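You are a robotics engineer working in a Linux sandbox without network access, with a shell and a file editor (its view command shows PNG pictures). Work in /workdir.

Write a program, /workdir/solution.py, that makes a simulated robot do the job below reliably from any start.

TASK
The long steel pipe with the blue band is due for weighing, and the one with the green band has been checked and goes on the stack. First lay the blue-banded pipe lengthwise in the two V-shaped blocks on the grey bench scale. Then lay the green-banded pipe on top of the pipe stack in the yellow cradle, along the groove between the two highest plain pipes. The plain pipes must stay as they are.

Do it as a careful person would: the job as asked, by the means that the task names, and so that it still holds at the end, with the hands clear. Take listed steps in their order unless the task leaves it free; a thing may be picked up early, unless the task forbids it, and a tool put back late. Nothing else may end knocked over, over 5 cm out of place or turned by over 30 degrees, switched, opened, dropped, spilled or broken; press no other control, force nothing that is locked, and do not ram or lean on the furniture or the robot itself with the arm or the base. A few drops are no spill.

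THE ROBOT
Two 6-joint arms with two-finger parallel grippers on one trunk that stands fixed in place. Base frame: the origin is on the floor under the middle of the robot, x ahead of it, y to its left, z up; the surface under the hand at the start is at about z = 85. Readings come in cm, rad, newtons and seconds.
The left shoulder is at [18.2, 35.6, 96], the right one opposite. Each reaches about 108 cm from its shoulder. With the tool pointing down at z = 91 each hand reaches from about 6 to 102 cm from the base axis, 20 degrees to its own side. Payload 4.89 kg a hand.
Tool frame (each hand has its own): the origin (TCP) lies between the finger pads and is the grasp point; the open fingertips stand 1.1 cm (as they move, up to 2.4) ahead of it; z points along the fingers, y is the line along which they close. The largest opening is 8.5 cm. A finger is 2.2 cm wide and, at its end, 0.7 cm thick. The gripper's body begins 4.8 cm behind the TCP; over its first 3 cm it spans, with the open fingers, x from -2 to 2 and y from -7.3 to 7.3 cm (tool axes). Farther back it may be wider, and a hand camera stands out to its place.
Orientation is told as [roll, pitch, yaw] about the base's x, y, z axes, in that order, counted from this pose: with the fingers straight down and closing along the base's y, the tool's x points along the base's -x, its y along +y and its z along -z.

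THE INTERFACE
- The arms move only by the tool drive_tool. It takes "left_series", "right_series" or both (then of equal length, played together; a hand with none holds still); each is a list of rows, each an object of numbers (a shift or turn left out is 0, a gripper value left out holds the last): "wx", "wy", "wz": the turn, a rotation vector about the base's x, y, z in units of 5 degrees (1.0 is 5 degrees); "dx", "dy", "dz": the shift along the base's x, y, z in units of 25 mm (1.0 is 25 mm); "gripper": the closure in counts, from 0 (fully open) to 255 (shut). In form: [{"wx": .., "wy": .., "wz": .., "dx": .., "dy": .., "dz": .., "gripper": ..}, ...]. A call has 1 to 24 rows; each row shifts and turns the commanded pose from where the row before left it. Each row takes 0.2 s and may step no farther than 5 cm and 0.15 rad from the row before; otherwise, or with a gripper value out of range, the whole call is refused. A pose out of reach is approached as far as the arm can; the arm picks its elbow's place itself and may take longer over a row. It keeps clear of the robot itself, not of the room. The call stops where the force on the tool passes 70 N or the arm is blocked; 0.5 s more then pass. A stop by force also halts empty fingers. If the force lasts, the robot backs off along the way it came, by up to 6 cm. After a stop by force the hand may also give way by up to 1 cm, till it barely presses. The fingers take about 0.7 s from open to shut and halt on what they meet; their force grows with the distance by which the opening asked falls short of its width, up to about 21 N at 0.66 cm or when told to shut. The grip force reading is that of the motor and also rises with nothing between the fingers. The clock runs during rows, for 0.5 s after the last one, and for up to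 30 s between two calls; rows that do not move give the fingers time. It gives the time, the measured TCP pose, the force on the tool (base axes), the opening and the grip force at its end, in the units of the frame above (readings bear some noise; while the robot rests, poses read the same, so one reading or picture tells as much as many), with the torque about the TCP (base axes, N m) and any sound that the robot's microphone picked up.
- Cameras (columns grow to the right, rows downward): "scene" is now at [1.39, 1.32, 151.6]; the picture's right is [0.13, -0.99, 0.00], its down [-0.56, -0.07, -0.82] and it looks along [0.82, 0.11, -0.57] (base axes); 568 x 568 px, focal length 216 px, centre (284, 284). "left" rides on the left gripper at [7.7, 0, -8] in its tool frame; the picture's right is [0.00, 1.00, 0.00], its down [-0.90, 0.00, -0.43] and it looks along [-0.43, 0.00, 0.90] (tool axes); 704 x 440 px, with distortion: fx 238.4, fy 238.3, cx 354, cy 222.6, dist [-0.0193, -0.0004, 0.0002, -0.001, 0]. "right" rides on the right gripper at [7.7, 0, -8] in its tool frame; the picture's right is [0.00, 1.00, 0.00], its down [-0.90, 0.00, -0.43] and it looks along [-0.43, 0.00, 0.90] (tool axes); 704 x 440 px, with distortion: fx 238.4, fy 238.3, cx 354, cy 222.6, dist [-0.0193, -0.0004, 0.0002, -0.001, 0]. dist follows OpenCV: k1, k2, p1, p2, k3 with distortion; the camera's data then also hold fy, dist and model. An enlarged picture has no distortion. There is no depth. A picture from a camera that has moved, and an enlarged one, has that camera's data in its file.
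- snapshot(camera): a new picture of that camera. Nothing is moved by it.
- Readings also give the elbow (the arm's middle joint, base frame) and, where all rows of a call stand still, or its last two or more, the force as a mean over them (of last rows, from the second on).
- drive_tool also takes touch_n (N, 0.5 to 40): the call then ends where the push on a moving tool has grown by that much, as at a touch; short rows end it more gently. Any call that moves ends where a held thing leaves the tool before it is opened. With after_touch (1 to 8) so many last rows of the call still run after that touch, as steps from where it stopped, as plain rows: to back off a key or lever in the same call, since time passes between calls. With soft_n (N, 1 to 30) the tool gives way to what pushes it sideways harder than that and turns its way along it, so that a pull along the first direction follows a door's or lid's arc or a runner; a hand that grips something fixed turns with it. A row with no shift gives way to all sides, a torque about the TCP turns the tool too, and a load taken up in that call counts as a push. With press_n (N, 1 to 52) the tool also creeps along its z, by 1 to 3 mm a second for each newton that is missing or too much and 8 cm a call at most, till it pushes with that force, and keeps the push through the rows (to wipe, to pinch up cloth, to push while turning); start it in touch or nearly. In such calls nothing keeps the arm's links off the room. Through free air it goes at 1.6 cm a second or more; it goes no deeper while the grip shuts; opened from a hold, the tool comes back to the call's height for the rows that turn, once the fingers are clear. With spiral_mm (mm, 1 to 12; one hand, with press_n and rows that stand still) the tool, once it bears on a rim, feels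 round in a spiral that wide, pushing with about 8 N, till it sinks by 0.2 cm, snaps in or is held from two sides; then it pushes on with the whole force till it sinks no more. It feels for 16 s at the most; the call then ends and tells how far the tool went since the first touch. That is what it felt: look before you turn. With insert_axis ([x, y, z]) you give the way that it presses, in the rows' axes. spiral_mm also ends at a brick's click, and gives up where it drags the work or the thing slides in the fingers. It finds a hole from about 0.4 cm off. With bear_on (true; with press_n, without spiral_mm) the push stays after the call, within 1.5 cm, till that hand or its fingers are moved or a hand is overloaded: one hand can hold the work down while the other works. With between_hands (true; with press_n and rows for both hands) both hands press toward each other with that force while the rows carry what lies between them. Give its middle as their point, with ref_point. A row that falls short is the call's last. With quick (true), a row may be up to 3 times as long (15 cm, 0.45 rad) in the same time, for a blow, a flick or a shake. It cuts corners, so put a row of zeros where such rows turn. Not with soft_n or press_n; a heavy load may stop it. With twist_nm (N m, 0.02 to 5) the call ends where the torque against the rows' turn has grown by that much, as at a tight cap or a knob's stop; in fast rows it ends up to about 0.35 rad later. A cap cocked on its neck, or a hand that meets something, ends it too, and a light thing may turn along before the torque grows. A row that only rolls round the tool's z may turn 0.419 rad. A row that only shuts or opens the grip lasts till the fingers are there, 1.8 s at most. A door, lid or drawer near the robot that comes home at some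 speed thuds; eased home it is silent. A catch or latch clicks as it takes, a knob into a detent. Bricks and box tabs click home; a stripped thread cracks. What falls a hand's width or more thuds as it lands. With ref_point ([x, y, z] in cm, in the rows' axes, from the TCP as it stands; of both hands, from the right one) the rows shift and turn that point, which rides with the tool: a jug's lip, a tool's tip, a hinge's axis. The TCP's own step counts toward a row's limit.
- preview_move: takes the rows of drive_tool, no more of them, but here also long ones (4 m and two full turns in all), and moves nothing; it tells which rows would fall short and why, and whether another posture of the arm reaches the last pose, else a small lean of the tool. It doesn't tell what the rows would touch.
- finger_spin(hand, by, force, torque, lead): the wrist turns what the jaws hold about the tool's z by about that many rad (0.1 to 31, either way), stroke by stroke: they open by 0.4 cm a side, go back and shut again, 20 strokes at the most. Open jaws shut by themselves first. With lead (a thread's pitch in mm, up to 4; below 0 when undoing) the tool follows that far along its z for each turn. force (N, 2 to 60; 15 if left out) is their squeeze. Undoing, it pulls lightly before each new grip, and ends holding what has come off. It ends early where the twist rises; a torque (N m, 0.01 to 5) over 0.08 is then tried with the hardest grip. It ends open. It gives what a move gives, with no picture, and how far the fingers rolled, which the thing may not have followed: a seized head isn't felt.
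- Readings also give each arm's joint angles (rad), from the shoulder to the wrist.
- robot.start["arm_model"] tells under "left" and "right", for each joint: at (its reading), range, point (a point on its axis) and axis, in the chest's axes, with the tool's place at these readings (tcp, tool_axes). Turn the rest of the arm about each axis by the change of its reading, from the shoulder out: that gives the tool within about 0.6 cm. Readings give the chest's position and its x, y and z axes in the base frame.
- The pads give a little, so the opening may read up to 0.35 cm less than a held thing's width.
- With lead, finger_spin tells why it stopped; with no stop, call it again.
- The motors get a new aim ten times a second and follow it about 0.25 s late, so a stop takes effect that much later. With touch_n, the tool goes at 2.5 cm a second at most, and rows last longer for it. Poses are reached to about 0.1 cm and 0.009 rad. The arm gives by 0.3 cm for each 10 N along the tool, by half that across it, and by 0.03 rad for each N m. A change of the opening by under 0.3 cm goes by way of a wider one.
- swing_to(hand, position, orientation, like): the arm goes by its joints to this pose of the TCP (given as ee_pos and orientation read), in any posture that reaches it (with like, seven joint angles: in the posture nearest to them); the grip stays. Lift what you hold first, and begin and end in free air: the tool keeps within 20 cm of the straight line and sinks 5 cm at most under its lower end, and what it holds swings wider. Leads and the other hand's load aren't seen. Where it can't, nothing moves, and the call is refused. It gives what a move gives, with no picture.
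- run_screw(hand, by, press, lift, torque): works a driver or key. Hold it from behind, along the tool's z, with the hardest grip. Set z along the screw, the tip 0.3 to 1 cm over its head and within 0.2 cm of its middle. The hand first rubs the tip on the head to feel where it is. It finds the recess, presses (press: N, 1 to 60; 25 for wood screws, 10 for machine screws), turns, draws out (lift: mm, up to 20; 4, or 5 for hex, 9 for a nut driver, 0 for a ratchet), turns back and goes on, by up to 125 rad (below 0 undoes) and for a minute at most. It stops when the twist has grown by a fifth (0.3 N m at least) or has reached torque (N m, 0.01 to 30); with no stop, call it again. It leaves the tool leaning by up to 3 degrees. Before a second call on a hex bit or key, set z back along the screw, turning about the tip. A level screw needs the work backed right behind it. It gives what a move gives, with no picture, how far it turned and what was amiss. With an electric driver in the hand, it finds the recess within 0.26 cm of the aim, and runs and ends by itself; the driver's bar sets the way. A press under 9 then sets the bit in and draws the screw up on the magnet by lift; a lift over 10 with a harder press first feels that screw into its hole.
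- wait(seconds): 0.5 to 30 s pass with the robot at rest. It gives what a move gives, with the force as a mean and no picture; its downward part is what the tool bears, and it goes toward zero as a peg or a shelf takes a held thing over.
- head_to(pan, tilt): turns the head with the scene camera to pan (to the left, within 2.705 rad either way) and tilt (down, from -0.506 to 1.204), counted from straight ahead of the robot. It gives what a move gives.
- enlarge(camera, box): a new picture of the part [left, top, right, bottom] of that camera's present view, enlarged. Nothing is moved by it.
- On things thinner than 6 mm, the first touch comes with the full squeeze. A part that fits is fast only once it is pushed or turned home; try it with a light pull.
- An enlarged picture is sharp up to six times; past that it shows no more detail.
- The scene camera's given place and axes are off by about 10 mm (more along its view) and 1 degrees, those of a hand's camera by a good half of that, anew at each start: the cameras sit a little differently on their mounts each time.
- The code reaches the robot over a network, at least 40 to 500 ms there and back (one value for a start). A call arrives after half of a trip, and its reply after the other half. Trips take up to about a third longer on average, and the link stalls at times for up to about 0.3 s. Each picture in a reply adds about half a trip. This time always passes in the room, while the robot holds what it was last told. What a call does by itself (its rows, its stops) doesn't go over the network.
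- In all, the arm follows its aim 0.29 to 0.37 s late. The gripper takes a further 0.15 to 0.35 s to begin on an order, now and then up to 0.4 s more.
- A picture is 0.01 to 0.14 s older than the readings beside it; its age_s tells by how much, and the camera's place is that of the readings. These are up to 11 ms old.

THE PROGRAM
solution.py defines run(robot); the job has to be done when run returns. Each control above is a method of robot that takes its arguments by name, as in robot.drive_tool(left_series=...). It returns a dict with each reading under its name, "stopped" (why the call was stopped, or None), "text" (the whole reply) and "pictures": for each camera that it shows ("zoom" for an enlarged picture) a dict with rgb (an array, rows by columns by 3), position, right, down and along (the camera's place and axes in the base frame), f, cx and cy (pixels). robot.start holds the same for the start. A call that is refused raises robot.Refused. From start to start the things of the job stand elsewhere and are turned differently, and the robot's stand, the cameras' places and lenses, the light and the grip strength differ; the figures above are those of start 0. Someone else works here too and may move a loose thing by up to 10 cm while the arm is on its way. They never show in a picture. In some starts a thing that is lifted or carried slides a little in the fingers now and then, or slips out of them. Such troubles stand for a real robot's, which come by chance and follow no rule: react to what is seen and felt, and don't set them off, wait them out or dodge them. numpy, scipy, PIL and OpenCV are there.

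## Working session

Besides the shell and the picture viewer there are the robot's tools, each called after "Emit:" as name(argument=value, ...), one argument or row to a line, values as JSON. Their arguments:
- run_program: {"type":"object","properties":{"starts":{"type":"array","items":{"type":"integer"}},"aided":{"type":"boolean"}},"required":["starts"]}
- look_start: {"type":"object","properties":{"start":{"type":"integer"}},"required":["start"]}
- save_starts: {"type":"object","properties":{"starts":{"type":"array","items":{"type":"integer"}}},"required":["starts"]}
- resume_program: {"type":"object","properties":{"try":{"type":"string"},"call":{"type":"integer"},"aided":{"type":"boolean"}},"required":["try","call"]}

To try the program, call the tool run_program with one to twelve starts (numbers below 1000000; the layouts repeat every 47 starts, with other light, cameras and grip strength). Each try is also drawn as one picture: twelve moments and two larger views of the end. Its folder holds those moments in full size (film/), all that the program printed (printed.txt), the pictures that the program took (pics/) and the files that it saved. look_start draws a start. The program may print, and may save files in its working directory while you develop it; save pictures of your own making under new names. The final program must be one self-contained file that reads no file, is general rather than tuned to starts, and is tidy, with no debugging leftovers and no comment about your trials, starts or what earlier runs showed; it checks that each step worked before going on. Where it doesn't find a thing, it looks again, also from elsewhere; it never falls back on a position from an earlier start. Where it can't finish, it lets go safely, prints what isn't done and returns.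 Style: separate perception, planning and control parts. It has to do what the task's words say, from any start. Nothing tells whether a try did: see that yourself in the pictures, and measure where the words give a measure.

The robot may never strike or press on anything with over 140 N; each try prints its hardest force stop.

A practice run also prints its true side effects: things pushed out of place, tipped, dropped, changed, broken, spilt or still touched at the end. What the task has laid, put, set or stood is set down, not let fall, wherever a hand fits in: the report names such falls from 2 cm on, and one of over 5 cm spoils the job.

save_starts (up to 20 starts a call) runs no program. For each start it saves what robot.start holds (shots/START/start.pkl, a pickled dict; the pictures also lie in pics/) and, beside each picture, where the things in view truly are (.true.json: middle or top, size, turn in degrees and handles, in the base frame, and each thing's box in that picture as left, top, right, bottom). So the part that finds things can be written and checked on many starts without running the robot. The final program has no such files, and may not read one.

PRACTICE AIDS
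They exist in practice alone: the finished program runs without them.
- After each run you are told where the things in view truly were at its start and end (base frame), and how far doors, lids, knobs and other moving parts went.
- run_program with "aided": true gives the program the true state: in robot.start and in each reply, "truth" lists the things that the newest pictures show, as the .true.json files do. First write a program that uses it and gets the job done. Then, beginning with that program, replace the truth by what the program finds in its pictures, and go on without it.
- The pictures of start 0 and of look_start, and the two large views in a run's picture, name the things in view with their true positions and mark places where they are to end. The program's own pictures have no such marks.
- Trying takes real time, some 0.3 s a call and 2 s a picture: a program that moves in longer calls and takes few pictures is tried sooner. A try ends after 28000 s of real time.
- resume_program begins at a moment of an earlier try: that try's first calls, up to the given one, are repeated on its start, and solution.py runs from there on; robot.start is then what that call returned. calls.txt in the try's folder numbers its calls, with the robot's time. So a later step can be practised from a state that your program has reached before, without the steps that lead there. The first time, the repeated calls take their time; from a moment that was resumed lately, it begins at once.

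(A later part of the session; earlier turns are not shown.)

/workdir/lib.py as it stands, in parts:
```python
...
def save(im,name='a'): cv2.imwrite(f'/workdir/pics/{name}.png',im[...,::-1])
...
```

Emit:
run_program(
  starts=[586,587,588,589,590,591,592,593,594,595,596,597],
)

```text
start 586: the program ran to its end; ended at 481 s after 205 calls; force stops 0; side effects: none; picture: runs/037_start586/film.png
truly, at the start (base frame, cm): blue-marked steel pipe middle [75.8, 45.0, 110.9], turned -90.0 degrees; scale cradle top [65.0, -45.5, 92.3], turned -90.0 degrees; green-marked steel pipe middle [75.9, -25.0, 94.4], turned 90.0 degrees; pipe stack top top [76.0, 45.0, 107.1], turned -90.0 degrees; gauge anvil middle [52.0, -25.0, 93.0], slid to -0.0 (shut 0.0, open 6.2)
truly, at the end (base frame, cm): blue-marked steel pipe middle [65.0, -45.5, 96.2], turned 90.0 degrees; scale cradle top [65.0, -45.5, 92.3], turned -90.0 degrees; green-marked steel pipe middle [75.8, 45.0, 111.0], turned -90.0 degrees; scale power key middle [50.5, -62.0, 89.6], slid to -0.0 (shut 0.0, open 0.4); tare key middle [50.5, -58.0, 89.6], slid to -0.0 (shut 0.0, open 0.4)
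truly, parts that move: gauge anvil slides from 0 (shut) to 62 (open) mm: -0 at the start, -0 to -0 on the way, -0 at the end; tare key slides from 0 (shut) to 4 (open) mm: -0 at the start, -0 to -0 on the way, -0 at the end; scale power key slides from 0 (shut) to 4 (open) mm: -0 at the start, -0 to -0 on the way, -0 at the end; gauge power key slides from 0 (shut) to 4 (open) mm: -0 at the start, -0 to -0 on the way, -0 at the end; degreaser spray trigger turns from 0 (shut) to 20 (open) degrees: -0 at the start, -0 to -0 on the way, -0 at the end; left bench drawer slides from 0 (shut) to 340 (open) mm: 0 at the start, 0 to 0 on the way, 0 at the end; deburrer hood turns from 0 (shut) to 100 (open) degrees: -0 at the start, -0 to -0 on the way, -0 at the end; deburrer switch turns from -9 (shut) to 9 (open) degrees: -9 at the start, -9 to -9 on the way, -9 at the end
Done: the blue pipe lies in the scale's V-blocks and the green one on the stack.

start 587: the program ran to its end; ended at 592 s after 234 calls; force stops 0; side effects: none; picture: runs/037_start587/film.png
truly, at the start (base frame, cm): blue-marked steel pipe middle [75.8, 45.0, 110.9], turned -90.0 degrees; scale cradle top [90.9, -45.5, 92.3], turned -90.0 degrees; green-marked steel pipe middle [79.8, -25.0, 94.4], turned -90.0 degrees; pipe stack top top [76.0, 45.0, 107.1], turned -90.0 degrees; gauge anvil middle [52.0, -25.0, 93.0], slid to -0.0 (shut 0.0, open 6.2)
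truly, at the end (base frame, cm): blue-marked steel pipe middle [87.2, -45.5, 96.2], turned 90.0 degrees; scale cradle top [90.9, -45.5, 92.3], turned -90.0 degrees; green-marked steel pipe middle [76.3, 45.0, 111.0], turned 90.0 degrees
truly, parts that move: gauge anvil slides from 0 (shut) to 62 (open) mm: -0 at the start, -0 to -0 on the way, -0 at the end; gauge power key slides from 0 (shut) to 4 (open) mm: -0 at the start, -0 to -0 on the way, -0 at the end; tare key slides from 0 (shut) to 4 (open) mm: -0 at the start, -0 to -0 on the way, -0 at the end; scale power key slides from 0 (shut) to 4 (open) mm: -0 at the start, -0 to -0 on the way, -0 at the end; left bench drawer slides from 0 (shut) to 340 (open) mm: 0 at the start, 0 to 0 on the way, 0 at the end; deburrer hood turns from 0 (shut) to 100 (open) degrees: -0 at the start, -0 to -0 on the way, -0 at the end; degreaser spray trigger turns from 0 (shut) to 20 (open) degrees: -0 at the start, -0 to -0 on the way, -0 at the end; wire wheel turns from 0 (shut) to 360 (open) degrees: 0 at the start, 0 to 0 on the way, 0 at the end
Done: the blue pipe lies in the scale's V-blocks and the green one on the stack.

start 588: the program ran to its end; ended at 524 s after 222 calls; force stops 0; side effects: none; picture: runs/037_start588/film.png
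truly, at the start (base frame, cm): blue-marked steel pipe middle [75.8, 40.0, 110.9], turned -90.0 degrees; scale cradle top [57.8, -50.5, 92.3], turned -90.0 degrees; green-marked steel pipe middle [79.7, -33.8, 92.6], turned -98.0 degrees; pipe stack top top [76.0, 40.0, 107.1], turned -90.0 degrees; gauge anvil middle [52.0, -30.0, 93.0], slid to -0.0 (shut 0.0, open 6.2)
truly, at the end (base frame, cm): blue-marked steel pipe middle [57.4, -50.5, 96.2], turned 90.0 degrees; scale cradle top [57.8, -50.5, 92.3], turned -90.0 degrees; green-marked steel pipe middle [75.9, 40.0, 110.9], turned 90.0 degrees; tare key middle [43.3, -63.0, 89.6], slid to -0.0 (shut 0.0, open 0.4); scale power key middle [43.3, -67.0, 89.6], slid to -0.0 (shut 0.0, open 0.4); bench scale middle [55.8, -57.0, 89.6], turned -90.0 degrees
truly, parts that move: gauge anvil slides from 0 (shut) to 62 (open) mm: -0 at the start, -0 to -0 on the way, -0 at the end; tare key slides from 0 (shut) to 4 (open) mm: -0 at the start, -0 to -0 on the way, -0 at the end; scale power key slides from 0 (shut) to 4 (open) mm: -0 at the start, -0 to -0 on the way, -0 at the end; gauge power key slides from 0 (shut) to 4 (open) mm: -0 at the start, -0 to -0 on the way, -0 at the end; degreaser spray trigger turns from 0 (shut) to 20 (open) degrees: -0 at the start, -0 to -0 on the way, -0 at the end; left bench drawer slides from 0 (shut) to 340 (open) mm: 0 at the start, 0 to 0 on the way, 0 at the end; right bench drawer slides from 0 (shut) to 340 (open) mm: 0 at the start, 0 to 0 on the way, 0 at the end; deburrer hood turns from 0 (shut) to 100 (open) degrees: -0 at the start, -0 to -0 on the way, -0 at the end
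Done: the blue pipe lies in the scale's V-blocks and the green one on the stack.

start 589: the program ran to its end; ended at 520 s after 205 calls; force stops 0; side effects: none; picture: runs/037_start589/film.png
truly, at the start (base frame, cm): blue-marked steel pipe middle [75.8, 45.0, 110.9], turned -90.0 degrees; scale cradle top [65.8, -45.5, 92.3], turned -90.0 degrees; green-marked steel pipe middle [79.8, -25.0, 94.4], turned -90.0 degrees; pipe stack top top [76.0, 45.0, 107.1], turned -90.0 degrees; gauge anvil middle [52.0, -25.0, 93.0], slid to -0.0 (shut 0.0, open 6.2)
truly, at the end (base frame, cm): blue-marked steel pipe middle [65.6, -45.5, 96.2], turned 90.0 degrees; scale cradle top [65.8, -45.5, 92.3], turned -90.0 degrees; green-marked steel pipe middle [75.8, 45.0, 111.0], turned 90.0 degrees; scale power key middle [51.3, -62.0, 89.6], slid to -0.0 (shut 0.0, open 0.4); tare key middle [51.3, -58.0, 89.6], slid to -0.0 (shut 0.0, open 0.4)
truly, parts that move: gauge anvil slides from 0 (shut) to 62 (open) mm: -0 at the start, -0 to -0 on the way, -0 at the end; tare key slides from 0 (shut) to 4 (open) mm: -0 at the start, -0 to -0 on the way, -0 at the end; scale power key slides from 0 (shut) to 4 (open) mm: -0 at the start, -0 to -0 on the way, -0 at the end; gauge power key slides from 0 (shut) to 4 (open) mm: -0 at the start, -0 to -0 on the way, -0 at the end; degreaser spray trigger turns from 0 (shut) to 20 (open) degrees: -0 at the start, -0 to -0 on the way, -0 at the end; left bench drawer slides from 0 (shut) to 340 (open) mm: 0 at the start, 0 to 0 on the way, 0 at the end; deburrer hood turns from 0 (shut) to 100 (open) degrees: -0 at the start, -0 to -0 on the way, -0 at the end; deburrer switch turns from -9 (shut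) to 9 (open) degrees: -9 at the start, -9 to -9 on the way, -9 at the end
Done: the blue pipe lies in the scale's V-blocks and the green one on the stack.

start 590: the program ran to its end; ended at 609 s after 236 calls; force stops 1, the hardest at 70 N; side effects: none; picture: runs/037_start590/film.png
truly, at the start (base frame, cm): blue-marked steel pipe middle [75.8, 45.0, 110.9], turned -90.0 degrees; scale cradle top [86.6, -45.5, 92.3], turned -90.0 degrees; green-marked steel pipe middle [79.8, -25.0, 94.4], turned -90.0 degrees; pipe stack top top [76.0, 45.0, 107.1], turned -90.0 degrees; gauge anvil middle [52.0, -25.0, 93.0], slid to -0.0 (shut 0.0, open 6.2)
truly, at the end (base frame, cm): blue-marked steel pipe middle [86.9, -45.5, 96.2], turned 90.0 degrees; scale cradle top [86.6, -45.5, 92.3], turned -90.0 degrees; green-marked steel pipe middle [76.0, 45.0, 111.0], turned 90.0 degrees
truly, parts that move: gauge anvil slides from 0 (shut) to 62 (open) mm: -0 at the start, -0 to -0 on the way, -0 at the end; gauge power key slides from 0 (shut) to 4 (open) mm: -0 at the start, -0 to -0 on the way, -0 at the end; tare key slides from 0 (shut) to 4 (open) mm: -0 at the start, -0 to -0 on the way, -0 at the end; scale power key slides from 0 (shut) to 4 (open) mm: -0 at the start, -0 to -0 on the way, -0 at the end; left bench drawer slides from 0 (shut) to 340 (open) mm: 0 at the start, 0 to 0 on the way, 0 at the end; deburrer hood turns from 0 (shut) to 100 (open) degrees: -0 at the start, -0 to -0 on the way, -0 at the end; degreaser spray trigger turns from 0 (shut) to 20 (open) degrees: -0 at the start, -0 to -0 on the way, -0 at the end; wire wheel turns from 0 (shut) to 360 (open) degrees: 0 at the start, 0 to 0 on the way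, 0 at the end
Done: the blue pipe lies in the scale's V-blocks and the green one on the stack.

start 591: the program ran to its end; ended at 583 s after 225 calls; force stops 0; side effects: none; picture: runs/037_start591/film.png
truly, at the start (base frame, cm): blue-marked steel pipe middle [75.8, 40.0, 110.9], turned -90.0 degrees; scale cradle top [78.2, -50.5, 92.3], turned -90.0 degrees; green-marked steel pipe middle [78.1, -30.0, 94.4], turned 90.0 degrees; pipe stack top top [76.0, 40.0, 107.1], turned -90.0 degrees
truly, at the end (base frame, cm): blue-marked steel pipe middle [78.0, -50.5, 96.2], turned 90.0 degrees; scale cradle top [78.2, -50.5, 92.3], turned -90.0 degrees; green-marked steel pipe middle [75.5, 40.0, 110.9], turned -90.0 degrees
truly, parts that move: gauge anvil slides from 0 (shut) to 62 (open) mm: -0 at the start, -0 to -0 on the way, -0 at the end; gauge power key slides from 0 (shut) to 4 (open) mm: -0 at the start, -0 to -0 on the way, -0 at the end; tare key slides from 0 (shut) to 4 (open) mm: -0 at the start, -0 to -0 on the way, -0 at the end; scale power key slides from 0 (shut) to 4 (open) mm: -0 at the start, -0 to -0 on the way, -0 at the end; degreaser spray trigger turns from 0 (shut) to 20 (open) degrees: -0 at the start, -0 to -0 on the way, -0 at the end; left bench drawer slides from 0 (shut) to 340 (open) mm: 0 at the start, 0 to 0 on the way, 0 at the end; deburrer hood turns from 0 (shut) to 100 (open) degrees: -0 at the start, -0 to -0 on the way, -0 at the end; wire wheel turns from 0 (shut) to 360 (open) degrees: 0 at the start, 0 to 0 on the way, 0 at the end
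Done: the blue pipe lies in the scale's V-blocks and the green one on the stack.

start 592: the program ran to its end; ended at 578 s after 244 calls; force stops 0; side effects: none; picture: runs/037_start592/film.png
truly, at the start (base frame, cm): blue-marked steel pipe middle [75.8, 45.0, 110.9], turned -90.0 degrees; scale cradle top [78.0, -45.5, 92.3], turned -90.0 degrees; green-marked steel pipe middle [79.3, -26.5, 95.5], turned 95.0 degrees; pipe stack top top [76.0, 45.0, 107.1], turned -90.0 degrees
truly, at the end (base frame, cm): blue-marked steel pipe middle [78.9, -45.5, 96.2], turned 90.0 degrees; scale cradle top [78.0, -45.5, 92.3], turned -90.0 degrees; green-marked steel pipe middle [75.8, 45.0, 111.0], turned -90.0 degrees
truly, parts that move: gauge anvil slides from 0 (shut) to 62 (open) mm: -0 at the start, -0 to -0 on the way, -0 at the end; tare key slides from 0 (shut) to 4 (open) mm: -0 at the start, -0 to -0 on the way, -0 at the end; scale power key slides from 0 (shut) to 4 (open) mm: -0 at the start, -0 to -0 on the way, -0 at the end; gauge power key slides from 0 (shut) to 4 (open) mm: -0 at the start, -0 to -0 on the way, -0 at the end; left bench drawer slides from 0 (shut) to 340 (open) mm: 0 at the start, 0 to 0 on the way, 0 at the end; deburrer hood turns from 0 (shut) to 100 (open) degrees: -0 at the start, -0 to -0 on the way, -0 at the end; wire wheel turns from 0 (shut) to 360 (open) degrees: 0 at the start, 0 to 0 on the way, 0 at the end; degreaser spray trigger turns from 0 (shut) to 20 (open) degrees: -0 at the start, -0 to -0 on the way, -0 at the end
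Looking again: the fingers did not get round the pipe.
Done: the blue pipe lies in the scale's V-blocks and the green one on the stack.

start 593: the program ran to its end; ended at 628 s after 231 calls; force stops 0; side effects: none; picture: runs/037_start593/film.png
truly, at the start (base frame, cm): blue-marked steel pipe middle [75.8, 40.0, 110.9], turned -90.0 degrees; scale cradle top [78.5, -50.5, 92.3], turned -90.0 degrees; green-marked steel pipe middle [79.8, -30.0, 94.4], turned -90.0 degrees; pipe stack top top [76.0, 40.0, 107.1], turned -90.0 degrees; gauge anvil middle [52.0, -30.0, 93.0], slid to -0.0 (shut 0.0, open 6.2)
truly, at the end (base frame, cm): blue-marked steel pipe middle [78.8, -50.5, 96.2], turned 90.0 degrees; scale cradle top [78.5, -50.5, 92.3], turned -90.0 degrees; green-marked steel pipe middle [76.1, 40.0, 110.9], turned 90.0 degrees
truly, parts that move: gauge anvil slides from 0 (shut) to 62 (open) mm: -0 at the start, -0 to -0 on the way, -0 at the end; gauge power key slides from 0 (shut) to 4 (open) mm: -0 at the start, -0 to -0 on the way, -0 at the end; tare key slides from 0 (shut) to 4 (open) mm: -0 at the start, -0 to -0 on the way, -0 at the end; scale power key slides from 0 (shut) to 4 (open) mm: -0 at the start, -0 to -0 on the way, -0 at the end; degreaser spray trigger turns from 0 (shut) to 20 (open) degrees: -0 at the start, -0 to -0 on the way, -0 at the end; left bench drawer slides from 0 (shut) to 340 (open) mm: 0 at the start, 0 to 0 on the way, 0 at the end; deburrer hood turns from 0 (shut) to 100 (open) degrees: -0 at the start, -0 to -0 on the way, -0 at the end; wire wheel turns from 0 (shut) to 360 (open) degrees: 0 at the start, 0 to 0 on the way, 0 at the end
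Done: the blue pipe lies in the scale's V-blocks and the green one on the stack.

start 594: the program ran to its end; ended at 533 s after 224 calls; force stops 0; side effects: none; picture: runs/037_start594/film.png
truly, at the start (base frame, cm): blue-marked steel pipe middle [75.8, 45.0, 110.9], turned -90.0 degrees; scale cradle top [74.0, -50.0, 92.3], turned -90.0 degrees; green-marked steel pipe middle [79.7, -29.1, 92.7], turned -110.0 degrees; pipe stack top top [76.0, 45.0, 107.1], turned -90.0 degrees
truly, at the end (base frame, cm): blue-marked steel pipe middle [74.3, -50.0, 96.2], turned 90.0 degrees; green-marked steel pipe middle [76.2, 45.0, 111.0], turned 90.0 degrees; tare key middle [59.5, -62.5, 89.6], slid to -0.0 (shut 0.0, open 0.4); scale power key middle [59.5, -66.5, 89.6], slid to -0.0 (shut 0.0, open 0.4)
truly, parts that move: gauge anvil slides from 0 (shut) to 62 (open) mm: -0 at the start, -0 to -0 on the way, -0 at the end; tare key slides from 0 (shut) to 4 (open) mm: -0 at the start, -0 to -0 on the way, -0 at the end; scale power key slides from 0 (shut) to 4 (open) mm: -0 at the start, -0 to -0 on the way, -0 at the end; gauge power key slides from 0 (shut) to 4 (open) mm: -0 at the start, -0 to -0 on the way, -0 at the end; degreaser spray trigger turns from 0 (shut) to 20 (open) degrees: -0 at the start, -0 to -0 on the way, -0 at the end; left bench drawer slides from 0 (shut) to 340 (open) mm: 0 at the start, 0 to 0 on the way, 0 at the end; deburrer hood turns from 0 (shut) to 100 (open) degrees: -0 at the start, -0 to -0 on the way, -0 at the end; deburrer switch turns from -9 (shut) to 9 (open) degrees: -9 at the start, -9 to -9 on the way, -9 at the end
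Done: the blue pipe lies in the scale's V-blocks and the green one on the stack.

start 595: the program ran to its end; ended at 530 s after 207 calls; force stops 0; side effects: none; picture: runs/037_start595/film.png
truly, at the start (base frame, cm): blue-marked steel pipe middle [75.8, 45.0, 110.9], turned -90.0 degrees; scale cradle top [54.7, -45.5, 92.3], turned -90.0 degrees; green-marked steel pipe middle [72.3, -27.4, 90.6], turned -171.0 degrees; pipe stack top top [76.0, 45.0, 107.1], turned -90.0 degrees; gauge anvil middle [52.0, -25.0, 93.0], slid to -0.0 (shut 0.0, open 6.2)
truly, at the end (base frame, cm): blue-marked steel pipe middle [54.5, -45.5, 96.2], turned 90.0 degrees; scale cradle top [54.7, -45.5, 92.3], turned -90.0 degrees; green-marked steel pipe middle [76.1, 45.0, 111.0], turned 90.0 degrees; scale power key middle [40.3, -62.0, 89.6], slid to -0.0 (shut 0.0, open 0.4); tare key middle [40.3, -58.0, 89.6], slid to -0.0 (shut 0.0, open 0.4); bench scale middle [52.8, -52.0, 89.6], turned -90.0 degrees
truly, parts that move: gauge anvil slides from 0 (shut) to 62 (open) mm: -0 at the start, -0 to -0 on the way, -0 at the end; tare key slides from 0 (shut) to 4 (open) mm: -0 at the start, -0 to -0 on the way, -0 at the end; scale power key slides from 0 (shut) to 4 (open) mm: -0 at the start, -0 to -0 on the way, -0 at the end; deburrer hood turns from 0 (shut) to 100 (open) degrees: -0 at the start, -0 to -0 on the way, -0 at the end; gauge power key slides from 0 (shut) to 4 (open) mm: -0 at the start, -0 to -0 on the way, -0 at the end; degreaser spray trigger turns from 0 (shut) to 20 (open) degrees: -0 at the start, -0 to -0 on the way, -0 at the end; left bench drawer slides from 0 (shut) to 340 (open) mm: 0 at the start, 0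 to 0 on the way, 0 at the end; ink pad lid turns from 180 (shut) to 0 (open) degrees: -0 at the start, -0 to -0 on the way, -0 at the end
Done: the blue pipe lies in the scale's V-blocks and the green one on the stack.

start 596: the program ran to its end; ended at 449 s after 190 calls; force stops 0; side effects: none; picture: runs/037_start596/film.png
truly, at the start (base frame, cm): blue-marked steel pipe middle [75.8, 50.0, 110.9], turned -90.0 degrees; scale cradle top [54.7, -40.5, 92.3], turned -90.0 degrees; green-marked steel pipe middle [79.8, -20.0, 94.4], turned -90.0 degrees; pipe stack top top [76.0, 50.0, 107.1], turned -90.0 degrees; gauge anvil middle [52.0, -20.0, 93.0], slid to -0.0 (shut 0.0, open 6.2)
truly, at the end (base frame, cm): blue-marked steel pipe middle [54.7, -40.5, 96.2], turned 90.0 degrees; scale cradle top [54.7, -40.5, 92.3], turned -90.0 degrees; green-marked steel pipe middle [75.9, 50.0, 110.9], turned 90.0 degrees; scale power key middle [40.2, -57.0, 89.6], slid to -0.0 (shut 0.0, open 0.4); tare key middle [40.2, -53.0, 89.6], slid to -0.0 (shut 0.0, open 0.4); bench scale middle [52.7, -47.0, 89.6], turned -90.0 degrees
truly, parts that move: gauge anvil slides from 0 (shut) to 62 (open) mm: -0 at the start, -0 to -0 on the way, -0 at the end; tare key slides from 0 (shut) to 4 (open) mm: -0 at the start, -0 to -0 on the way, -0 at the end; scale power key slides from 0 (shut) to 4 (open) mm: -0 at the start, -0 to -0 on the way, -0 at the end; gauge power key slides from 0 (shut) to 4 (open) mm: -0 at the start, -0 to -0 on the way, -0 at the end; deburrer hood turns from 0 (shut) to 100 (open) degrees: -0 at the start, -0 to -0 on the way, -0 at the end; degreaser spray trigger turns from 0 (shut) to 20 (open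) degrees: -0 at the start, -0 to -0 on the way, -0 at the end; left bench drawer slides from 0 (shut) to 340 (open) mm: 0 at the start, 0 to 0 on the way, 0 at the end; right bench drawer slides from 0 (shut) to 340 (open) mm: 0 at the start, 0 to 0 on the way, 0 at the end
Done: the blue pipe lies in the scale's V-blocks and the green one on the stack.

start 597: the program ran to its end; ended at 572 s after 223 calls; force stops 0; side effects: none; picture: runs/037_start597/film.png
truly, at the start (base frame, cm): blue-marked steel pipe middle [75.8, 50.0, 110.9], turned -90.0 degrees; scale cradle top [74.0, -49.0, 92.3], turned -90.0 degrees; green-marked steel pipe middle [76.3, -20.0, 94.4], turned -90.0 degrees; pipe stack top top [76.0, 50.0, 107.1], turned -90.0 degrees
truly, at the end (base frame, cm): blue-marked steel pipe middle [74.4, -49.0, 96.2], turned 90.0 degrees; scale cradle top [74.0, -49.0, 92.3], turned -90.0 degrees; green-marked steel pipe middle [75.9, 50.0, 110.9], turned 90.0 degrees; tare key middle [59.5, -61.5, 89.6], slid to -0.0 (shut 0.0, open 0.4); scale power key middle [59.5, -65.5, 89.6], slid to -0.0 (shut 0.0, open 0.4)
truly, parts that move: gauge anvil slides from 0 (shut) to 62 (open) mm: -0 at the start, -0 to -0 on the way, -0 at the end; tare key slides from 0 (shut) to 4 (open) mm: -0 at the start, -0 to -0 on the way, -0 at the end; scale power key slides from 0 (shut) to 4 (open) mm: -0 at the start, -0 to -0 on the way, -0 at the end; gauge power key slides from 0 (shut) to 4 (open) mm: -0 at the start, -0 to -0 on the way, -0 at the end; deburrer hood turns from 0 (shut) to 100 (open) degrees: -0 at the start, -0 to -0 on the way, -0 at the end; degreaser spray trigger turns from 0 (shut) to 20 (open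) degrees: -0 at the start, -0 to -0 on the way, -0 at the end; left bench drawer slides from 0 (shut) to 340 (open) mm: 0 at the start, 0 to 0 on the way, 0 at the end; deburrer switch turns from -9 (shut) to 9 (open) degrees: -9 at the start, -9 to -9 on the way, -9 at the end
Done: the blue pipe lies in the scale's V-blocks and the green one on the stack.
```

Emit:
run_program(
  starts=[598,599,600,601,603,604,605,606,607,608,609],
)

```text
start 598: the program ran to its end; ended at 549 s after 201 calls; force stops 0; side effects: none; picture: runs/038_start598/film.png
truly, at the start (base frame, cm): blue-marked steel pipe middle [80.8, 45.0, 110.9], turned -90.0 degrees; scale cradle top [61.8, -45.5, 92.3], turned -90.0 degrees; green-marked steel pipe middle [84.8, -25.0, 94.4], turned -90.0 degrees; gauge anvil middle [57.0, -25.0, 93.0], slid to -0.0 (shut 0.0, open 6.2)
truly, at the end (base frame, cm): blue-marked steel pipe middle [61.7, -45.5, 96.2], turned 90.0 degrees; scale cradle top [61.8, -45.5, 92.3], turned -90.0 degrees; green-marked steel pipe middle [81.2, 45.0, 110.9], turned 90.0 degrees; scale power key middle [47.3, -62.0, 89.6], slid to -0.0 (shut 0.0, open 0.4); tare key middle [47.3, -58.0, 89.6], slid to -0.0 (shut 0.0, open 0.4)
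truly, parts that move: gauge anvil slides from 0 (shut) to 62 (open) mm: -0 at the start, -0 to -0 on the way, -0 at the end; tare key slides from 0 (shut) to 4 (open) mm: -0 at the start, -0 to -0 on the way, -0 at the end; scale power key slides from 0 (shut) to 4 (open) mm: -0 at the start, -0 to -0 on the way, -0 at the end; gauge power key slides from 0 (shut) to 4 (open) mm: -0 at the start, -0 to -0 on the way, -0 at the end; left bench drawer slides from 0 (shut) to 340 (open) mm: 0 at the start, 0 to 0 on the way, 0 at the end; right bench drawer slides from 0 (shut) to 340 (open) mm: 0 at the start, 0 to 0 on the way, 0 at the end; deburrer hood turns from 0 (shut) to 100 (open) degrees: -0 at the start, -0 to -0 on the way, -0 at the end; deburrer switch turns from -9 (shut) to 9 (open) degrees: -9 at the start, -9 to -9 on the way, -9 at the end
Done: the blue pipe lies in the scale's V-blocks and the green one on the stack.

start 599: the program ran to its end; ended at 532 s after 224 calls; force stops 0; side effects: none; picture: runs/038_start599/film.png
truly, at the start (base frame, cm): blue-marked steel pipe middle [75.8, 45.0, 110.9], turned -90.0 degrees; scale cradle top [74.0, -49.7, 92.3], turned -90.0 degrees; green-marked steel pipe middle [75.8, -23.0, 95.2], turned 100.0 degrees; pipe stack top top [76.0, 45.0, 107.1], turned -90.0 degrees; gauge anvil middle [52.0, -25.0, 93.0], slid to -0.0 (shut 0.0, open 6.2)
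truly, at the end (base frame, cm): blue-marked steel pipe middle [73.9, -49.7, 96.2], turned 90.0 degrees; scale cradle top [74.0, -49.7, 92.3], turned -90.0 degrees; green-marked steel pipe middle [76.2, 45.0, 111.0], turned -90.0 degrees; tare key middle [59.5, -62.2, 89.6], slid to -0.0 (shut 0.0, open 0.4); scale power key middle [59.5, -66.2, 89.6], slid to -0.0 (shut 0.0, open 0.4)
truly, parts that move: gauge anvil slides from 0 (shut) to 62 (open) mm: -0 at the start, -0 to -0 on the way, -0 at the end; tare key slides from 0 (shut) to 4 (open) mm: -0 at the start, -0 to -0 on the way, -0 at the end; gauge power key slides from 0 (shut) to 4 (open) mm: -0 at the start, -0 to -0 on the way, -0 at the end; scale power key slides from 0 (shut) to 4 (open) mm: -0 at the start, -0 to -0 on the way, -0 at the end; degreaser spray trigger turns from 0 (shut) to 20 (open) degrees: -0 at the start, -0 to -0 on the way, -0 at the end; left bench drawer slides from 0 (shut) to 340 (open) mm: 0 at the start, 0 to 0 on the way, 0 at the end; deburrer hood turns from 0 (shut) to 100 (open) degrees: -0 at the start, -0 to -0 on the way, -0 at the end; deburrer switch turns from -9 (shut) to 9 (open) degrees: -9 at the start, -9 to -9 on the way, -9 at the end
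Done: the blue pipe lies in the scale's V-blocks and the green one on the stack.

start 600: the program ran to its end; ended at 554 s after 222 calls; force stops 0; side effects: none; picture: runs/038_start600/film.png
truly, at the start (base frame, cm): blue-marked steel pipe middle [75.8, 45.0, 110.9], turned -90.0 degrees; scale cradle top [79.5, -45.5, 92.3], turned -90.0 degrees; green-marked steel pipe middle [76.6, -25.0, 94.4], turned -90.0 degrees; pipe stack top top [76.0, 45.0, 107.1], turned -90.0 degrees
truly, at the end (base frame, cm): blue-marked steel pipe middle [79.8, -45.5, 96.2], turned 90.0 degrees; green-marked steel pipe middle [75.9, 45.0, 111.0], turned 90.0 degrees
truly, parts that move: gauge anvil slides from 0 (shut) to 62 (open) mm: -0 at the start, -0 to -0 on the way, -0 at the end; tare key slides from 0 (shut) to 4 (open) mm: -0 at the start, -0 to -0 on the way, -0 at the end; scale power key slides from 0 (shut) to 4 (open) mm: -0 at the start, -0 to -0 on the way, -0 at the end; gauge power key slides from 0 (shut) to 4 (open) mm: -0 at the start, -0 to -0 on the way, -0 at the end; left bench drawer slides from 0 (shut) to 340 (open) mm: 0 at the start, 0 to 0 on the way, 0 at the end; deburrer hood turns from 0 (shut) to 100 (open) degrees: -0 at the start, -0 to -0 on the way, -0 at the end; wire wheel turns from 0 (shut) to 360 (open) degrees: 0 at the start, 0 to 0 on the way, 0 at the end; degreaser spray trigger turns from 0 (shut) to 20 (open) degrees: -0 at the start, -0 to -0 on the way, -0 at the end
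Done: the blue pipe lies in the scale's V-blocks and the green one on the stack.

start 601: the program ran to its end; ended at 604 s after 224 calls; force stops 0; side effects: none; picture: runs/038_start601/film.png
truly, at the start (base frame, cm): blue-marked steel pipe middle [75.8, 40.0, 110.9], turned -90.0 degrees; scale cradle top [81.2, -50.5, 92.3], turned -90.0 degrees; green-marked steel pipe middle [79.8, -30.0, 94.4], turned -90.0 degrees; pipe stack top top [76.0, 40.0, 107.1], turned -90.0 degrees
truly, at the end (base frame, cm): blue-marked steel pipe middle [80.9, -50.5, 96.2], turned 90.0 degrees; scale cradle top [81.2, -50.5, 92.3], turned -90.0 degrees; green-marked steel pipe middle [76.0, 40.0, 110.9], turned 90.0 degrees
truly, parts that move: gauge anvil slides from 0 (shut) to 62 (open) mm: -0 at the start, -0 to -0 on the way, -0 at the end; gauge power key slides from 0 (shut) to 4 (open) mm: -0 at the start, -0 to -0 on the way, -0 at the end; tare key slides from 0 (shut) to 4 (open) mm: -0 at the start, -0 to -0 on the way, -0 at the end; scale power key slides from 0 (shut) to 4 (open) mm: -0 at the start, -0 to -0 on the way, -0 at the end; degreaser spray trigger turns from 0 (shut) to 20 (open) degrees: -0 at the start, -0 to -0 on the way, -0 at the end; left bench drawer slides from 0 (shut) to 340 (open) mm: 0 at the start, 0 to 0 on the way, 0 at the end; deburrer hood turns from 0 (shut) to 100 (open) degrees: -0 at the start, -0 to -0 on the way, -0 at the end; wire wheel turns from 0 (shut) to 360 (open) degrees: 0 at the start, 0 to 0 on the way, 0 at the end
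Done: the blue pipe lies in the scale's V-blocks and the green one on the stack.

start 603: the program ran to its end; ended at 654 s after 259 calls; force stops 0; side effects: none; picture: runs/038_start603/film.png
truly, at the start (base frame, cm): blue-marked steel pipe middle [80.8, 40.0, 110.9], turned -90.0 degrees; scale cradle top [83.0, -50.5, 92.3], turned -90.0 degrees; green-marked steel pipe middle [84.9, -30.0, 94.4], turned -90.0 degrees
truly, at the end (base frame, cm): blue-marked steel pipe middle [82.1, -50.5, 96.2], turned 90.0 degrees; scale cradle top [83.0, -50.5, 92.3], turned -90.0 degrees; green-marked steel pipe middle [80.9, 40.0, 111.0], turned 90.0 degrees
truly, parts that move: gauge anvil slides from 0 (shut) to 62 (open) mm: -0 at the start, -0 to -0 on the way, -0 at the end; tare key slides from 0 (shut) to 4 (open) mm: -0 at the start, -0 to -0 on the way, -0 at the end; gauge power key slides from 0 (shut) to 4 (open) mm: -0 at the start, -0 to -0 on the way, -0 at the end; scale power key slides from 0 (shut) to 4 (open) mm: -0 at the start, -0 to -0 on the way, -0 at the end; left bench drawer slides from 0 (shut) to 340 (open) mm: 0 at the start, 0 to 0 on the way, 0 at the end; deburrer hood turns from 0 (shut) to 100 (open) degrees: -0 at the start, -0 to -0 on the way, -0 at the end; wire wheel turns from 0 (shut) to 360 (open) degrees: 0 at the start, 0 to 0 on the way, 0 at the end; degreaser spray trigger turns from 0 (shut) to 20 (open) degrees: -0 at the start, -0 to -0 on the way, -0 at the end
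Done: the blue pipe lies in the scale's V-blocks and the green one on the stack.

start 604: the program ran to its end; ended at 683 s after 263 calls; force stops 0; side effects: none; picture: runs/038_start604/film.png
truly, at the start (base frame, cm): blue-marked steel pipe middle [75.8, 40.0, 110.9], turned -90.0 degrees; scale cradle top [56.4, -51.6, 92.3], turned -93.0 degrees; green-marked steel pipe middle [79.6, -45.2, 88.8], turned -108.0 degrees; pipe stack top top [76.0, 40.0, 107.1], turned -90.0 degrees
truly, at the end (base frame, cm): blue-marked steel pipe middle [56.0, -51.6, 96.2], turned 87.0 degrees; scale cradle top [56.4, -51.7, 92.3], turned -93.0 degrees; green-marked steel pipe middle [76.1, 40.0, 110.9], turned 90.0 degrees; tare key middle [41.2, -63.3, 89.6], slid to -0.0 (shut 0.0, open 0.4); scale power key middle [41.0, -67.3, 89.6], slid to -0.0 (shut 0.0, open 0.4); bench scale middle [54.0, -58.0, 89.6], turned -93.0 degrees
truly, parts that move: gauge anvil slides from 0 (shut) to 62 (open) mm: -0 at the start, -0 to -0 on the way, -0 at the end; gauge power key slides from 0 (shut) to 4 (open) mm: -0 at the start, -0 to -0 on the way, -0 at the end; tare key slides from 0 (shut) to 4 (open) mm: -0 at the start, -0 to -0 on the way, -0 at the end; scale power key slides from 0 (shut) to 4 (open) mm: -0 at the start, -0 to -0 on the way, -0 at the end; degreaser spray trigger turns from 0 (shut) to 20 (open) degrees: -0 at the start, -0 to -0 on the way, -0 at the end; deburrer hood turns from 0 (shut) to 100 (open) degrees: -0 at the start, -0 to -0 on the way, -0 at the end; wire wheel turns from 0 (shut) to 360 (open) degrees: 0 at the start, 0 to 0 on the way, 0 at the end; deburrer switch turns from -9 (shut) to 9 (open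) degrees: -9 at the start, -9 to -9 on the way, -9 at the end
Done: the blue pipe lies in the scale's V-blocks and the green one on the stack.

start 605: the program ran to its end; ended at 578 s after 239 calls; force stops 0; side effects: none; picture: runs/038_start605/film.png
truly, at the start (base frame, cm): blue-marked steel pipe middle [75.8, 45.0, 110.9], turned -90.0 degrees; scale cradle top [79.2, -45.5, 92.3], turned -90.0 degrees; green-marked steel pipe middle [79.8, -25.0, 94.4], turned -90.0 degrees; pipe stack top top [76.0, 45.0, 107.1], turned -90.0 degrees
truly, at the end (base frame, cm): blue-marked steel pipe middle [79.4, -45.5, 96.2], turned 90.0 degrees; scale cradle top [79.2, -45.5, 92.3], turned -90.0 degrees; green-marked steel pipe middle [76.0, 45.0, 111.0], turned 90.0 degrees
truly, parts that move: gauge anvil slides from 0 (shut) to 62 (open) mm: -0 at the start, -0 to -0 on the way, -0 at the end; tare key slides from 0 (shut) to 4 (open) mm: -0 at the start, -0 to -0 on the way, -0 at the end; scale power key slides from 0 (shut) to 4 (open) mm: -0 at the start, -0 to -0 on the way, -0 at the end; gauge power key slides from 0 (shut) to 4 (open) mm: -0 at the start, -0 to -0 on the way, -0 at the end; left bench drawer slides from 0 (shut) to 340 (open) mm: 0 at the start, 0 to 0 on the way, 0 at the end; deburrer hood turns from 0 (shut) to 100 (open) degrees: -0 at the start, -0 to -0 on the way, -0 at the end; wire wheel turns from 0 (shut) to 360 (open) degrees: 0 at the start, 0 to 0 on the way, 0 at the end; degreaser spray trigger turns from 0 (shut) to 20 (open) degrees: -0 at the start, -0 to -0 on the way, -0 at the end
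Done: the blue pipe lies in the scale's V-blocks and the green one on the stack.

start 606: the program ran to its end; ended at 547 s after 225 calls; force stops 0; side effects: none; picture: runs/038_start606/film.png
truly, at the start (base frame, cm): blue-marked steel pipe middle [80.8, 45.0, 110.9], turned -90.0 degrees; scale cradle top [84.0, -45.5, 92.3], turned -90.0 degrees; green-marked steel pipe middle [84.8, -25.0, 94.4], turned -90.0 degrees; pipe stack top top [81.0, 45.0, 107.1], turned -90.0 degrees
truly, at the end (base frame, cm): blue-marked steel pipe middle [84.2, -45.5, 96.2], turned 90.0 degrees; scale cradle top [84.0, -45.5, 92.3], turned -90.0 degrees; green-marked steel pipe middle [81.1, 45.0, 111.0], turned 90.0 degrees
truly, parts that move: gauge anvil slides from 0 (shut) to 62 (open) mm: -0 at the start, -0 to -0 on the way, -0 at the end; tare key slides from 0 (shut) to 4 (open) mm: -0 at the start, -0 to -0 on the way, -0 at the end; scale power key slides from 0 (shut) to 4 (open) mm: -0 at the start, -0 to -0 on the way, -0 at the end; gauge power key slides from 0 (shut) to 4 (open) mm: -0 at the start, -0 to -0 on the way, -0 at the end; left bench drawer slides from 0 (shut) to 340 (open) mm: 0 at the start, 0 to 0 on the way, 0 at the end; deburrer hood turns from 0 (shut) to 100 (open) degrees: -0 at the start, -0 to -0 on the way, -0 at the end; wire wheel turns from 0 (shut) to 360 (open) degrees: 0 at the start, 0 to 0 on the way, 0 at the end; degreaser spray trigger turns from 0 (shut) to 20 (open) degrees: -0 at the start, -0 to -0 on the way, -0 at the end
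Done: the blue pipe lies in the scale's V-blocks and the green one on the stack.

start 607: the program ran to its end; ended at 555 s after 218 calls; force stops 0; side effects: none; picture: runs/038_start607/film.png
truly, at the start (base frame, cm): blue-marked steel pipe middle [80.8, 50.0, 110.9], turned -90.0 degrees; scale cradle top [79.0, -46.2, 92.3], turned -90.0 degrees; green-marked steel pipe middle [84.8, -20.0, 94.4], turned -90.0 degrees; pipe stack top top [81.0, 50.0, 107.1], turned -90.0 degrees
truly, at the end (base frame, cm): blue-marked steel pipe middle [79.8, -46.2, 96.2], turned 90.0 degrees; scale cradle top [79.0, -46.2, 92.3], turned -90.0 degrees; green-marked steel pipe middle [80.9, 50.0, 111.0], turned 90.0 degrees
truly, parts that move: gauge anvil slides from 0 (shut) to 62 (open) mm: -0 at the start, -0 to -0 on the way, -0 at the end; tare key slides from 0 (shut) to 4 (open) mm: -0 at the start, -0 to -0 on the way, -0 at the end; scale power key slides from 0 (shut) to 4 (open) mm: -0 at the start, -0 to -0 on the way, -0 at the end; deburrer hood turns from 0 (shut) to 100 (open) degrees: -0 at the start, -0 to -0 on the way, -0 at the end; gauge power key slides from 0 (shut) to 4 (open) mm: -0 at the start, -0 to -0 on the way, -0 at the end; degreaser spray trigger turns from 0 (shut) to 20 (open) degrees: -0 at the start, -0 to -0 on the way, -0 at the end; left bench drawer slides from 0 (shut) to 340 (open) mm: 0 at the start, 0 to 0 on the way, 0 at the end; deburrer switch turns from -9 (shut) to 9 (open) degrees: -9 at the start, -9 to -9 on the way, -9 at the end
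Done: the blue pipe lies in the scale's V-blocks and the green one on the stack.

start 608: the program ran to its end; ended at 583 s after 237 calls; force stops 0; side effects: none; picture: runs/038_start608/film.png
truly, at the start (base frame, cm): blue-marked steel pipe middle [75.8, 45.0, 110.9], turned -90.0 degrees; scale cradle top [90.0, -45.5, 92.3], turned -90.0 degrees; green-marked steel pipe middle [76.9, -25.0, 94.4], turned -90.0 degrees; pipe stack top top [76.0, 45.0, 107.1], turned -90.0 degrees; gauge anvil middle [52.0, -25.0, 93.0], slid to -0.0 (shut 0.0, open 6.2)
truly, at the end (base frame, cm): blue-marked steel pipe middle [86.9, -45.5, 96.2], turned 90.0 degrees; scale cradle top [90.0, -45.5, 92.3], turned -90.0 degrees; green-marked steel pipe middle [75.9, 45.0, 111.0], turned 90.0 degrees
truly, parts that move: gauge anvil slides from 0 (shut) to 62 (open) mm: -0 at the start, -0 to -0 on the way, -0 at the end; gauge power key slides from 0 (shut) to 4 (open) mm: -0 at the start, -0 to -0 on the way, -0 at the end; tare key slides from 0 (shut) to 4 (open) mm: -0 at the start, -0 to -0 on the way, -0 at the end; scale power key slides from 0 (shut) to 4 (open) mm: -0 at the start, -0 to -0 on the way, -0 at the end; left bench drawer slides from 0 (shut) to 340 (open) mm: 0 at the start, 0 to 0 on the way, 0 at the end; deburrer hood turns from 0 (shut) to 100 (open) degrees: -0 at the start, -0 to -0 on the way, -0 at the end; degreaser spray trigger turns from 0 (shut) to 20 (open) degrees: -0 at the start, -0 to -0 on the way, -0 at the end; wire wheel turns from 0 (shut) to 360 (open) degrees: 0 at the start, 0 to 0 on the way, 0 at the end
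Done: the blue pipe lies in the scale's V-blocks and the green one on the stack.

start 609: the program ran to its end; ended at 487 s after 203 calls; force stops 0; side effects: none; picture: runs/038_start609/film.png
truly, at the start (base frame, cm): blue-marked steel pipe middle [75.8, 45.0, 110.9], turned -90.0 degrees; scale cradle top [74.0, -41.0, 92.3], turned -90.0 degrees; green-marked steel pipe middle [79.8, -25.0, 94.4], turned -90.0 degrees; pipe stack top top [76.0, 45.0, 107.1], turned -90.0 degrees; gauge anvil middle [52.0, -25.0, 93.0], slid to -0.0 (shut 0.0, open 6.2)
truly, at the end (base frame, cm): blue-marked steel pipe middle [73.8, -41.0, 96.2], turned 90.0 degrees; scale cradle top [74.0, -41.0, 92.3], turned -90.0 degrees; green-marked steel pipe middle [76.0, 45.0, 111.0], turned 90.0 degrees; scale power key middle [59.5, -57.5, 89.6], slid to -0.0 (shut 0.0, open 0.4); tare key middle [59.5, -53.5, 89.6], slid to -0.0 (shut 0.0, open 0.4)
truly, parts that move: gauge anvil slides from 0 (shut) to 62 (open) mm: -0 at the start, -0 to -0 on the way, -0 at the end; tare key slides from 0 (shut) to 4 (open) mm: -0 at the start, -0 to -0 on the way, -0 at the end; scale power key slides from 0 (shut) to 4 (open) mm: -0 at the start, -0 to -0 on the way, -0 at the end; gauge power key slides from 0 (shut) to 4 (open) mm: -0 at the start, -0 to -0 on the way, -0 at the end; left bench drawer slides from 0 (shut) to 340 (open) mm: 0 at the start, 0 to 0 on the way, 0 at the end; deburrer hood turns from 0 (shut) to 100 (open) degrees: -0 at the start, -0 to -0 on the way, -0 at the end; degreaser spray trigger turns from 0 (shut) to 20 (open) degrees: -0 at the start, -0 to -0 on the way, -0 at the end; deburrer switch turns from -9 (shut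) to 9 (open) degrees: -9 at the start, -9 to -9 on the way, -9 at the end
Done: the blue pipe lies in the scale's V-blocks and the green one on the stack.
```

```bash
cd /workdir; cmp solution.py clean_035.py && echo same; grep -nE "open\(|pickle|truth|log\(|trace|start [0-9]|TODO|debug" solution.py | grep -v "np.log"; grep -n "#" solution.py | grep -v "====" | cut -c1-170; grep -H "Looking\|Putting\|stay" runs/03[5-8]_*/printed.txt; python - <<'E'
from PIL import Image, ImageDraw
ss=[599,600,601,603,604,605,606,607,608,609]
M=Image.new('RGB',(5*380,2*190))
for k,s in enumerate(ss):
    im=Image.open(f'runs/038_start{s}/film.png').crop((170,725,520,900)).resize((380,190),Image.LANCZOS)
    ImageDraw.Draw(im).text((3,175),str(s),fill='red'); M.paste(im,(k%5*380,k//5*190))
M.save('pics/last10.png')
E
ls runs/035_start565/film runs/035_start573/film | tr '\n' ' '; for s in 565 573; do echo; echo $s; awk '$4=="snapshot"{printf "%s:%s ",$1,$2}' runs/035_start$s/calls.txt; done
```

```text
same
36:# Geometry
164:# Perception
442:# Planning: the arms and the room they have
635:# Planning: the fixtures, and the places where a pipe can lie
639:BRUSH = 0.5  # The bench and the stack may be brushed by a fingertip, so they count as this much lower.
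644:    (-25, 33, -5.3, 5.3, 80, 87), (-24, -11, -1.3, 1.3, 80, 88.5), (-1, 4, -9.6, -5, 80, 89.3),  # bed, rail, key
645:    (-10.7, -7.3, -4.2, 4.2, 80, 92.6), (16.3, 19.8, -4.2, 4.2, 80, 92.6),  # V-blocks
646:    (-26.5, -22.2, -4.6, 4.6, 80, 99.5), (25.6, 33, -5.2, 5.2, 80, 101), (25.6, 36, -8, 8, 101, 112),  # anvil, stop, display
647:    (33.1, 41, -21, -11, 80, 112), (10, 14, 8.5, 15.5, 80, 92.8), (8, 18.5, 18.5, 48.5, 80, 91.3),  # bottle, stamp, caps
648:    (-30, 12, -75, -44, 80, 87), (-14, 14, -62, -46, 80, 96), (12, 40, -75, -44, 80, 110)]  # deburring machine
705:# Planning: grips and the ways of a pipe
905:# Control
1032:    # ---- taking ----
1109:    # ---- leading ----
1184:    # ---- leaving ----
1279:# The job
runs/035_start565/printed.txt:Looking again: the pipe slipped out of a hand.
runs/035_start573/printed.txt:Looking again: the pipe slipped out of a hand.
runs/037_start592/printed.txt:Looking again: the fingers did not get round the pipe.
runs/035_start565/film: 00_0s.png 01_34s.png 02_62s.png 03_83s.png 04_116s.png 05_148s.png 06_203s.png 07_254s.png 08_321s.png 09_375s.png 10_475s.png 11_560s.png  runs/035_start573/film: 00_0s.png 01_36s.png 02_56s.png 03_95s.png 04_123s.png 05_147s.png 06_209s.png 07_245s.png 08_307s.png 09_382s.png 10_447s.png 11_549s.png 
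565
2:3.4 3:3.5 5:7.4 6:7.5 8:11.5 9:11.6 11:15.6 12:15.7 14:26.4 16:29.4 18:34.2 20:37.2 36:79.8 38:82.9 67:155.9 69:159.0 71:163.7 73:166.6 102:257.5 104:260.5 106:263.5 108:266.6 133:325.6 135:328.7 137:331.8 139:334.9 141:338.4 143:341.4 163:398.3 166:405.8 168:409.8 171:416.6 196:485.5 198:488.6 217:535.2 219:538.2 221:543.5 223:546.7 225:550.8 227:553.8 
573
2:3.3 3:3.4 5:7.4 6:7.5 8:11.6 9:11.8 11:15.9 12:16.0 14:27.7 16:30.8 31:71.3 33:74.4 61:146.9 63:150.1 65:154.9 68:162.4 95:245.4 97:248.5 99:251.6 101:254.7 123:311.4 125:314.6 127:317.8 129:320.9 131:324.5 133:327.6 158:392.0 160:395.3 162:399.5 164:402.6 193:480.5 195:483.6 210:524.6 212:527.7 214:534.1 216:537.2 218:540.4 220:543.5 
```

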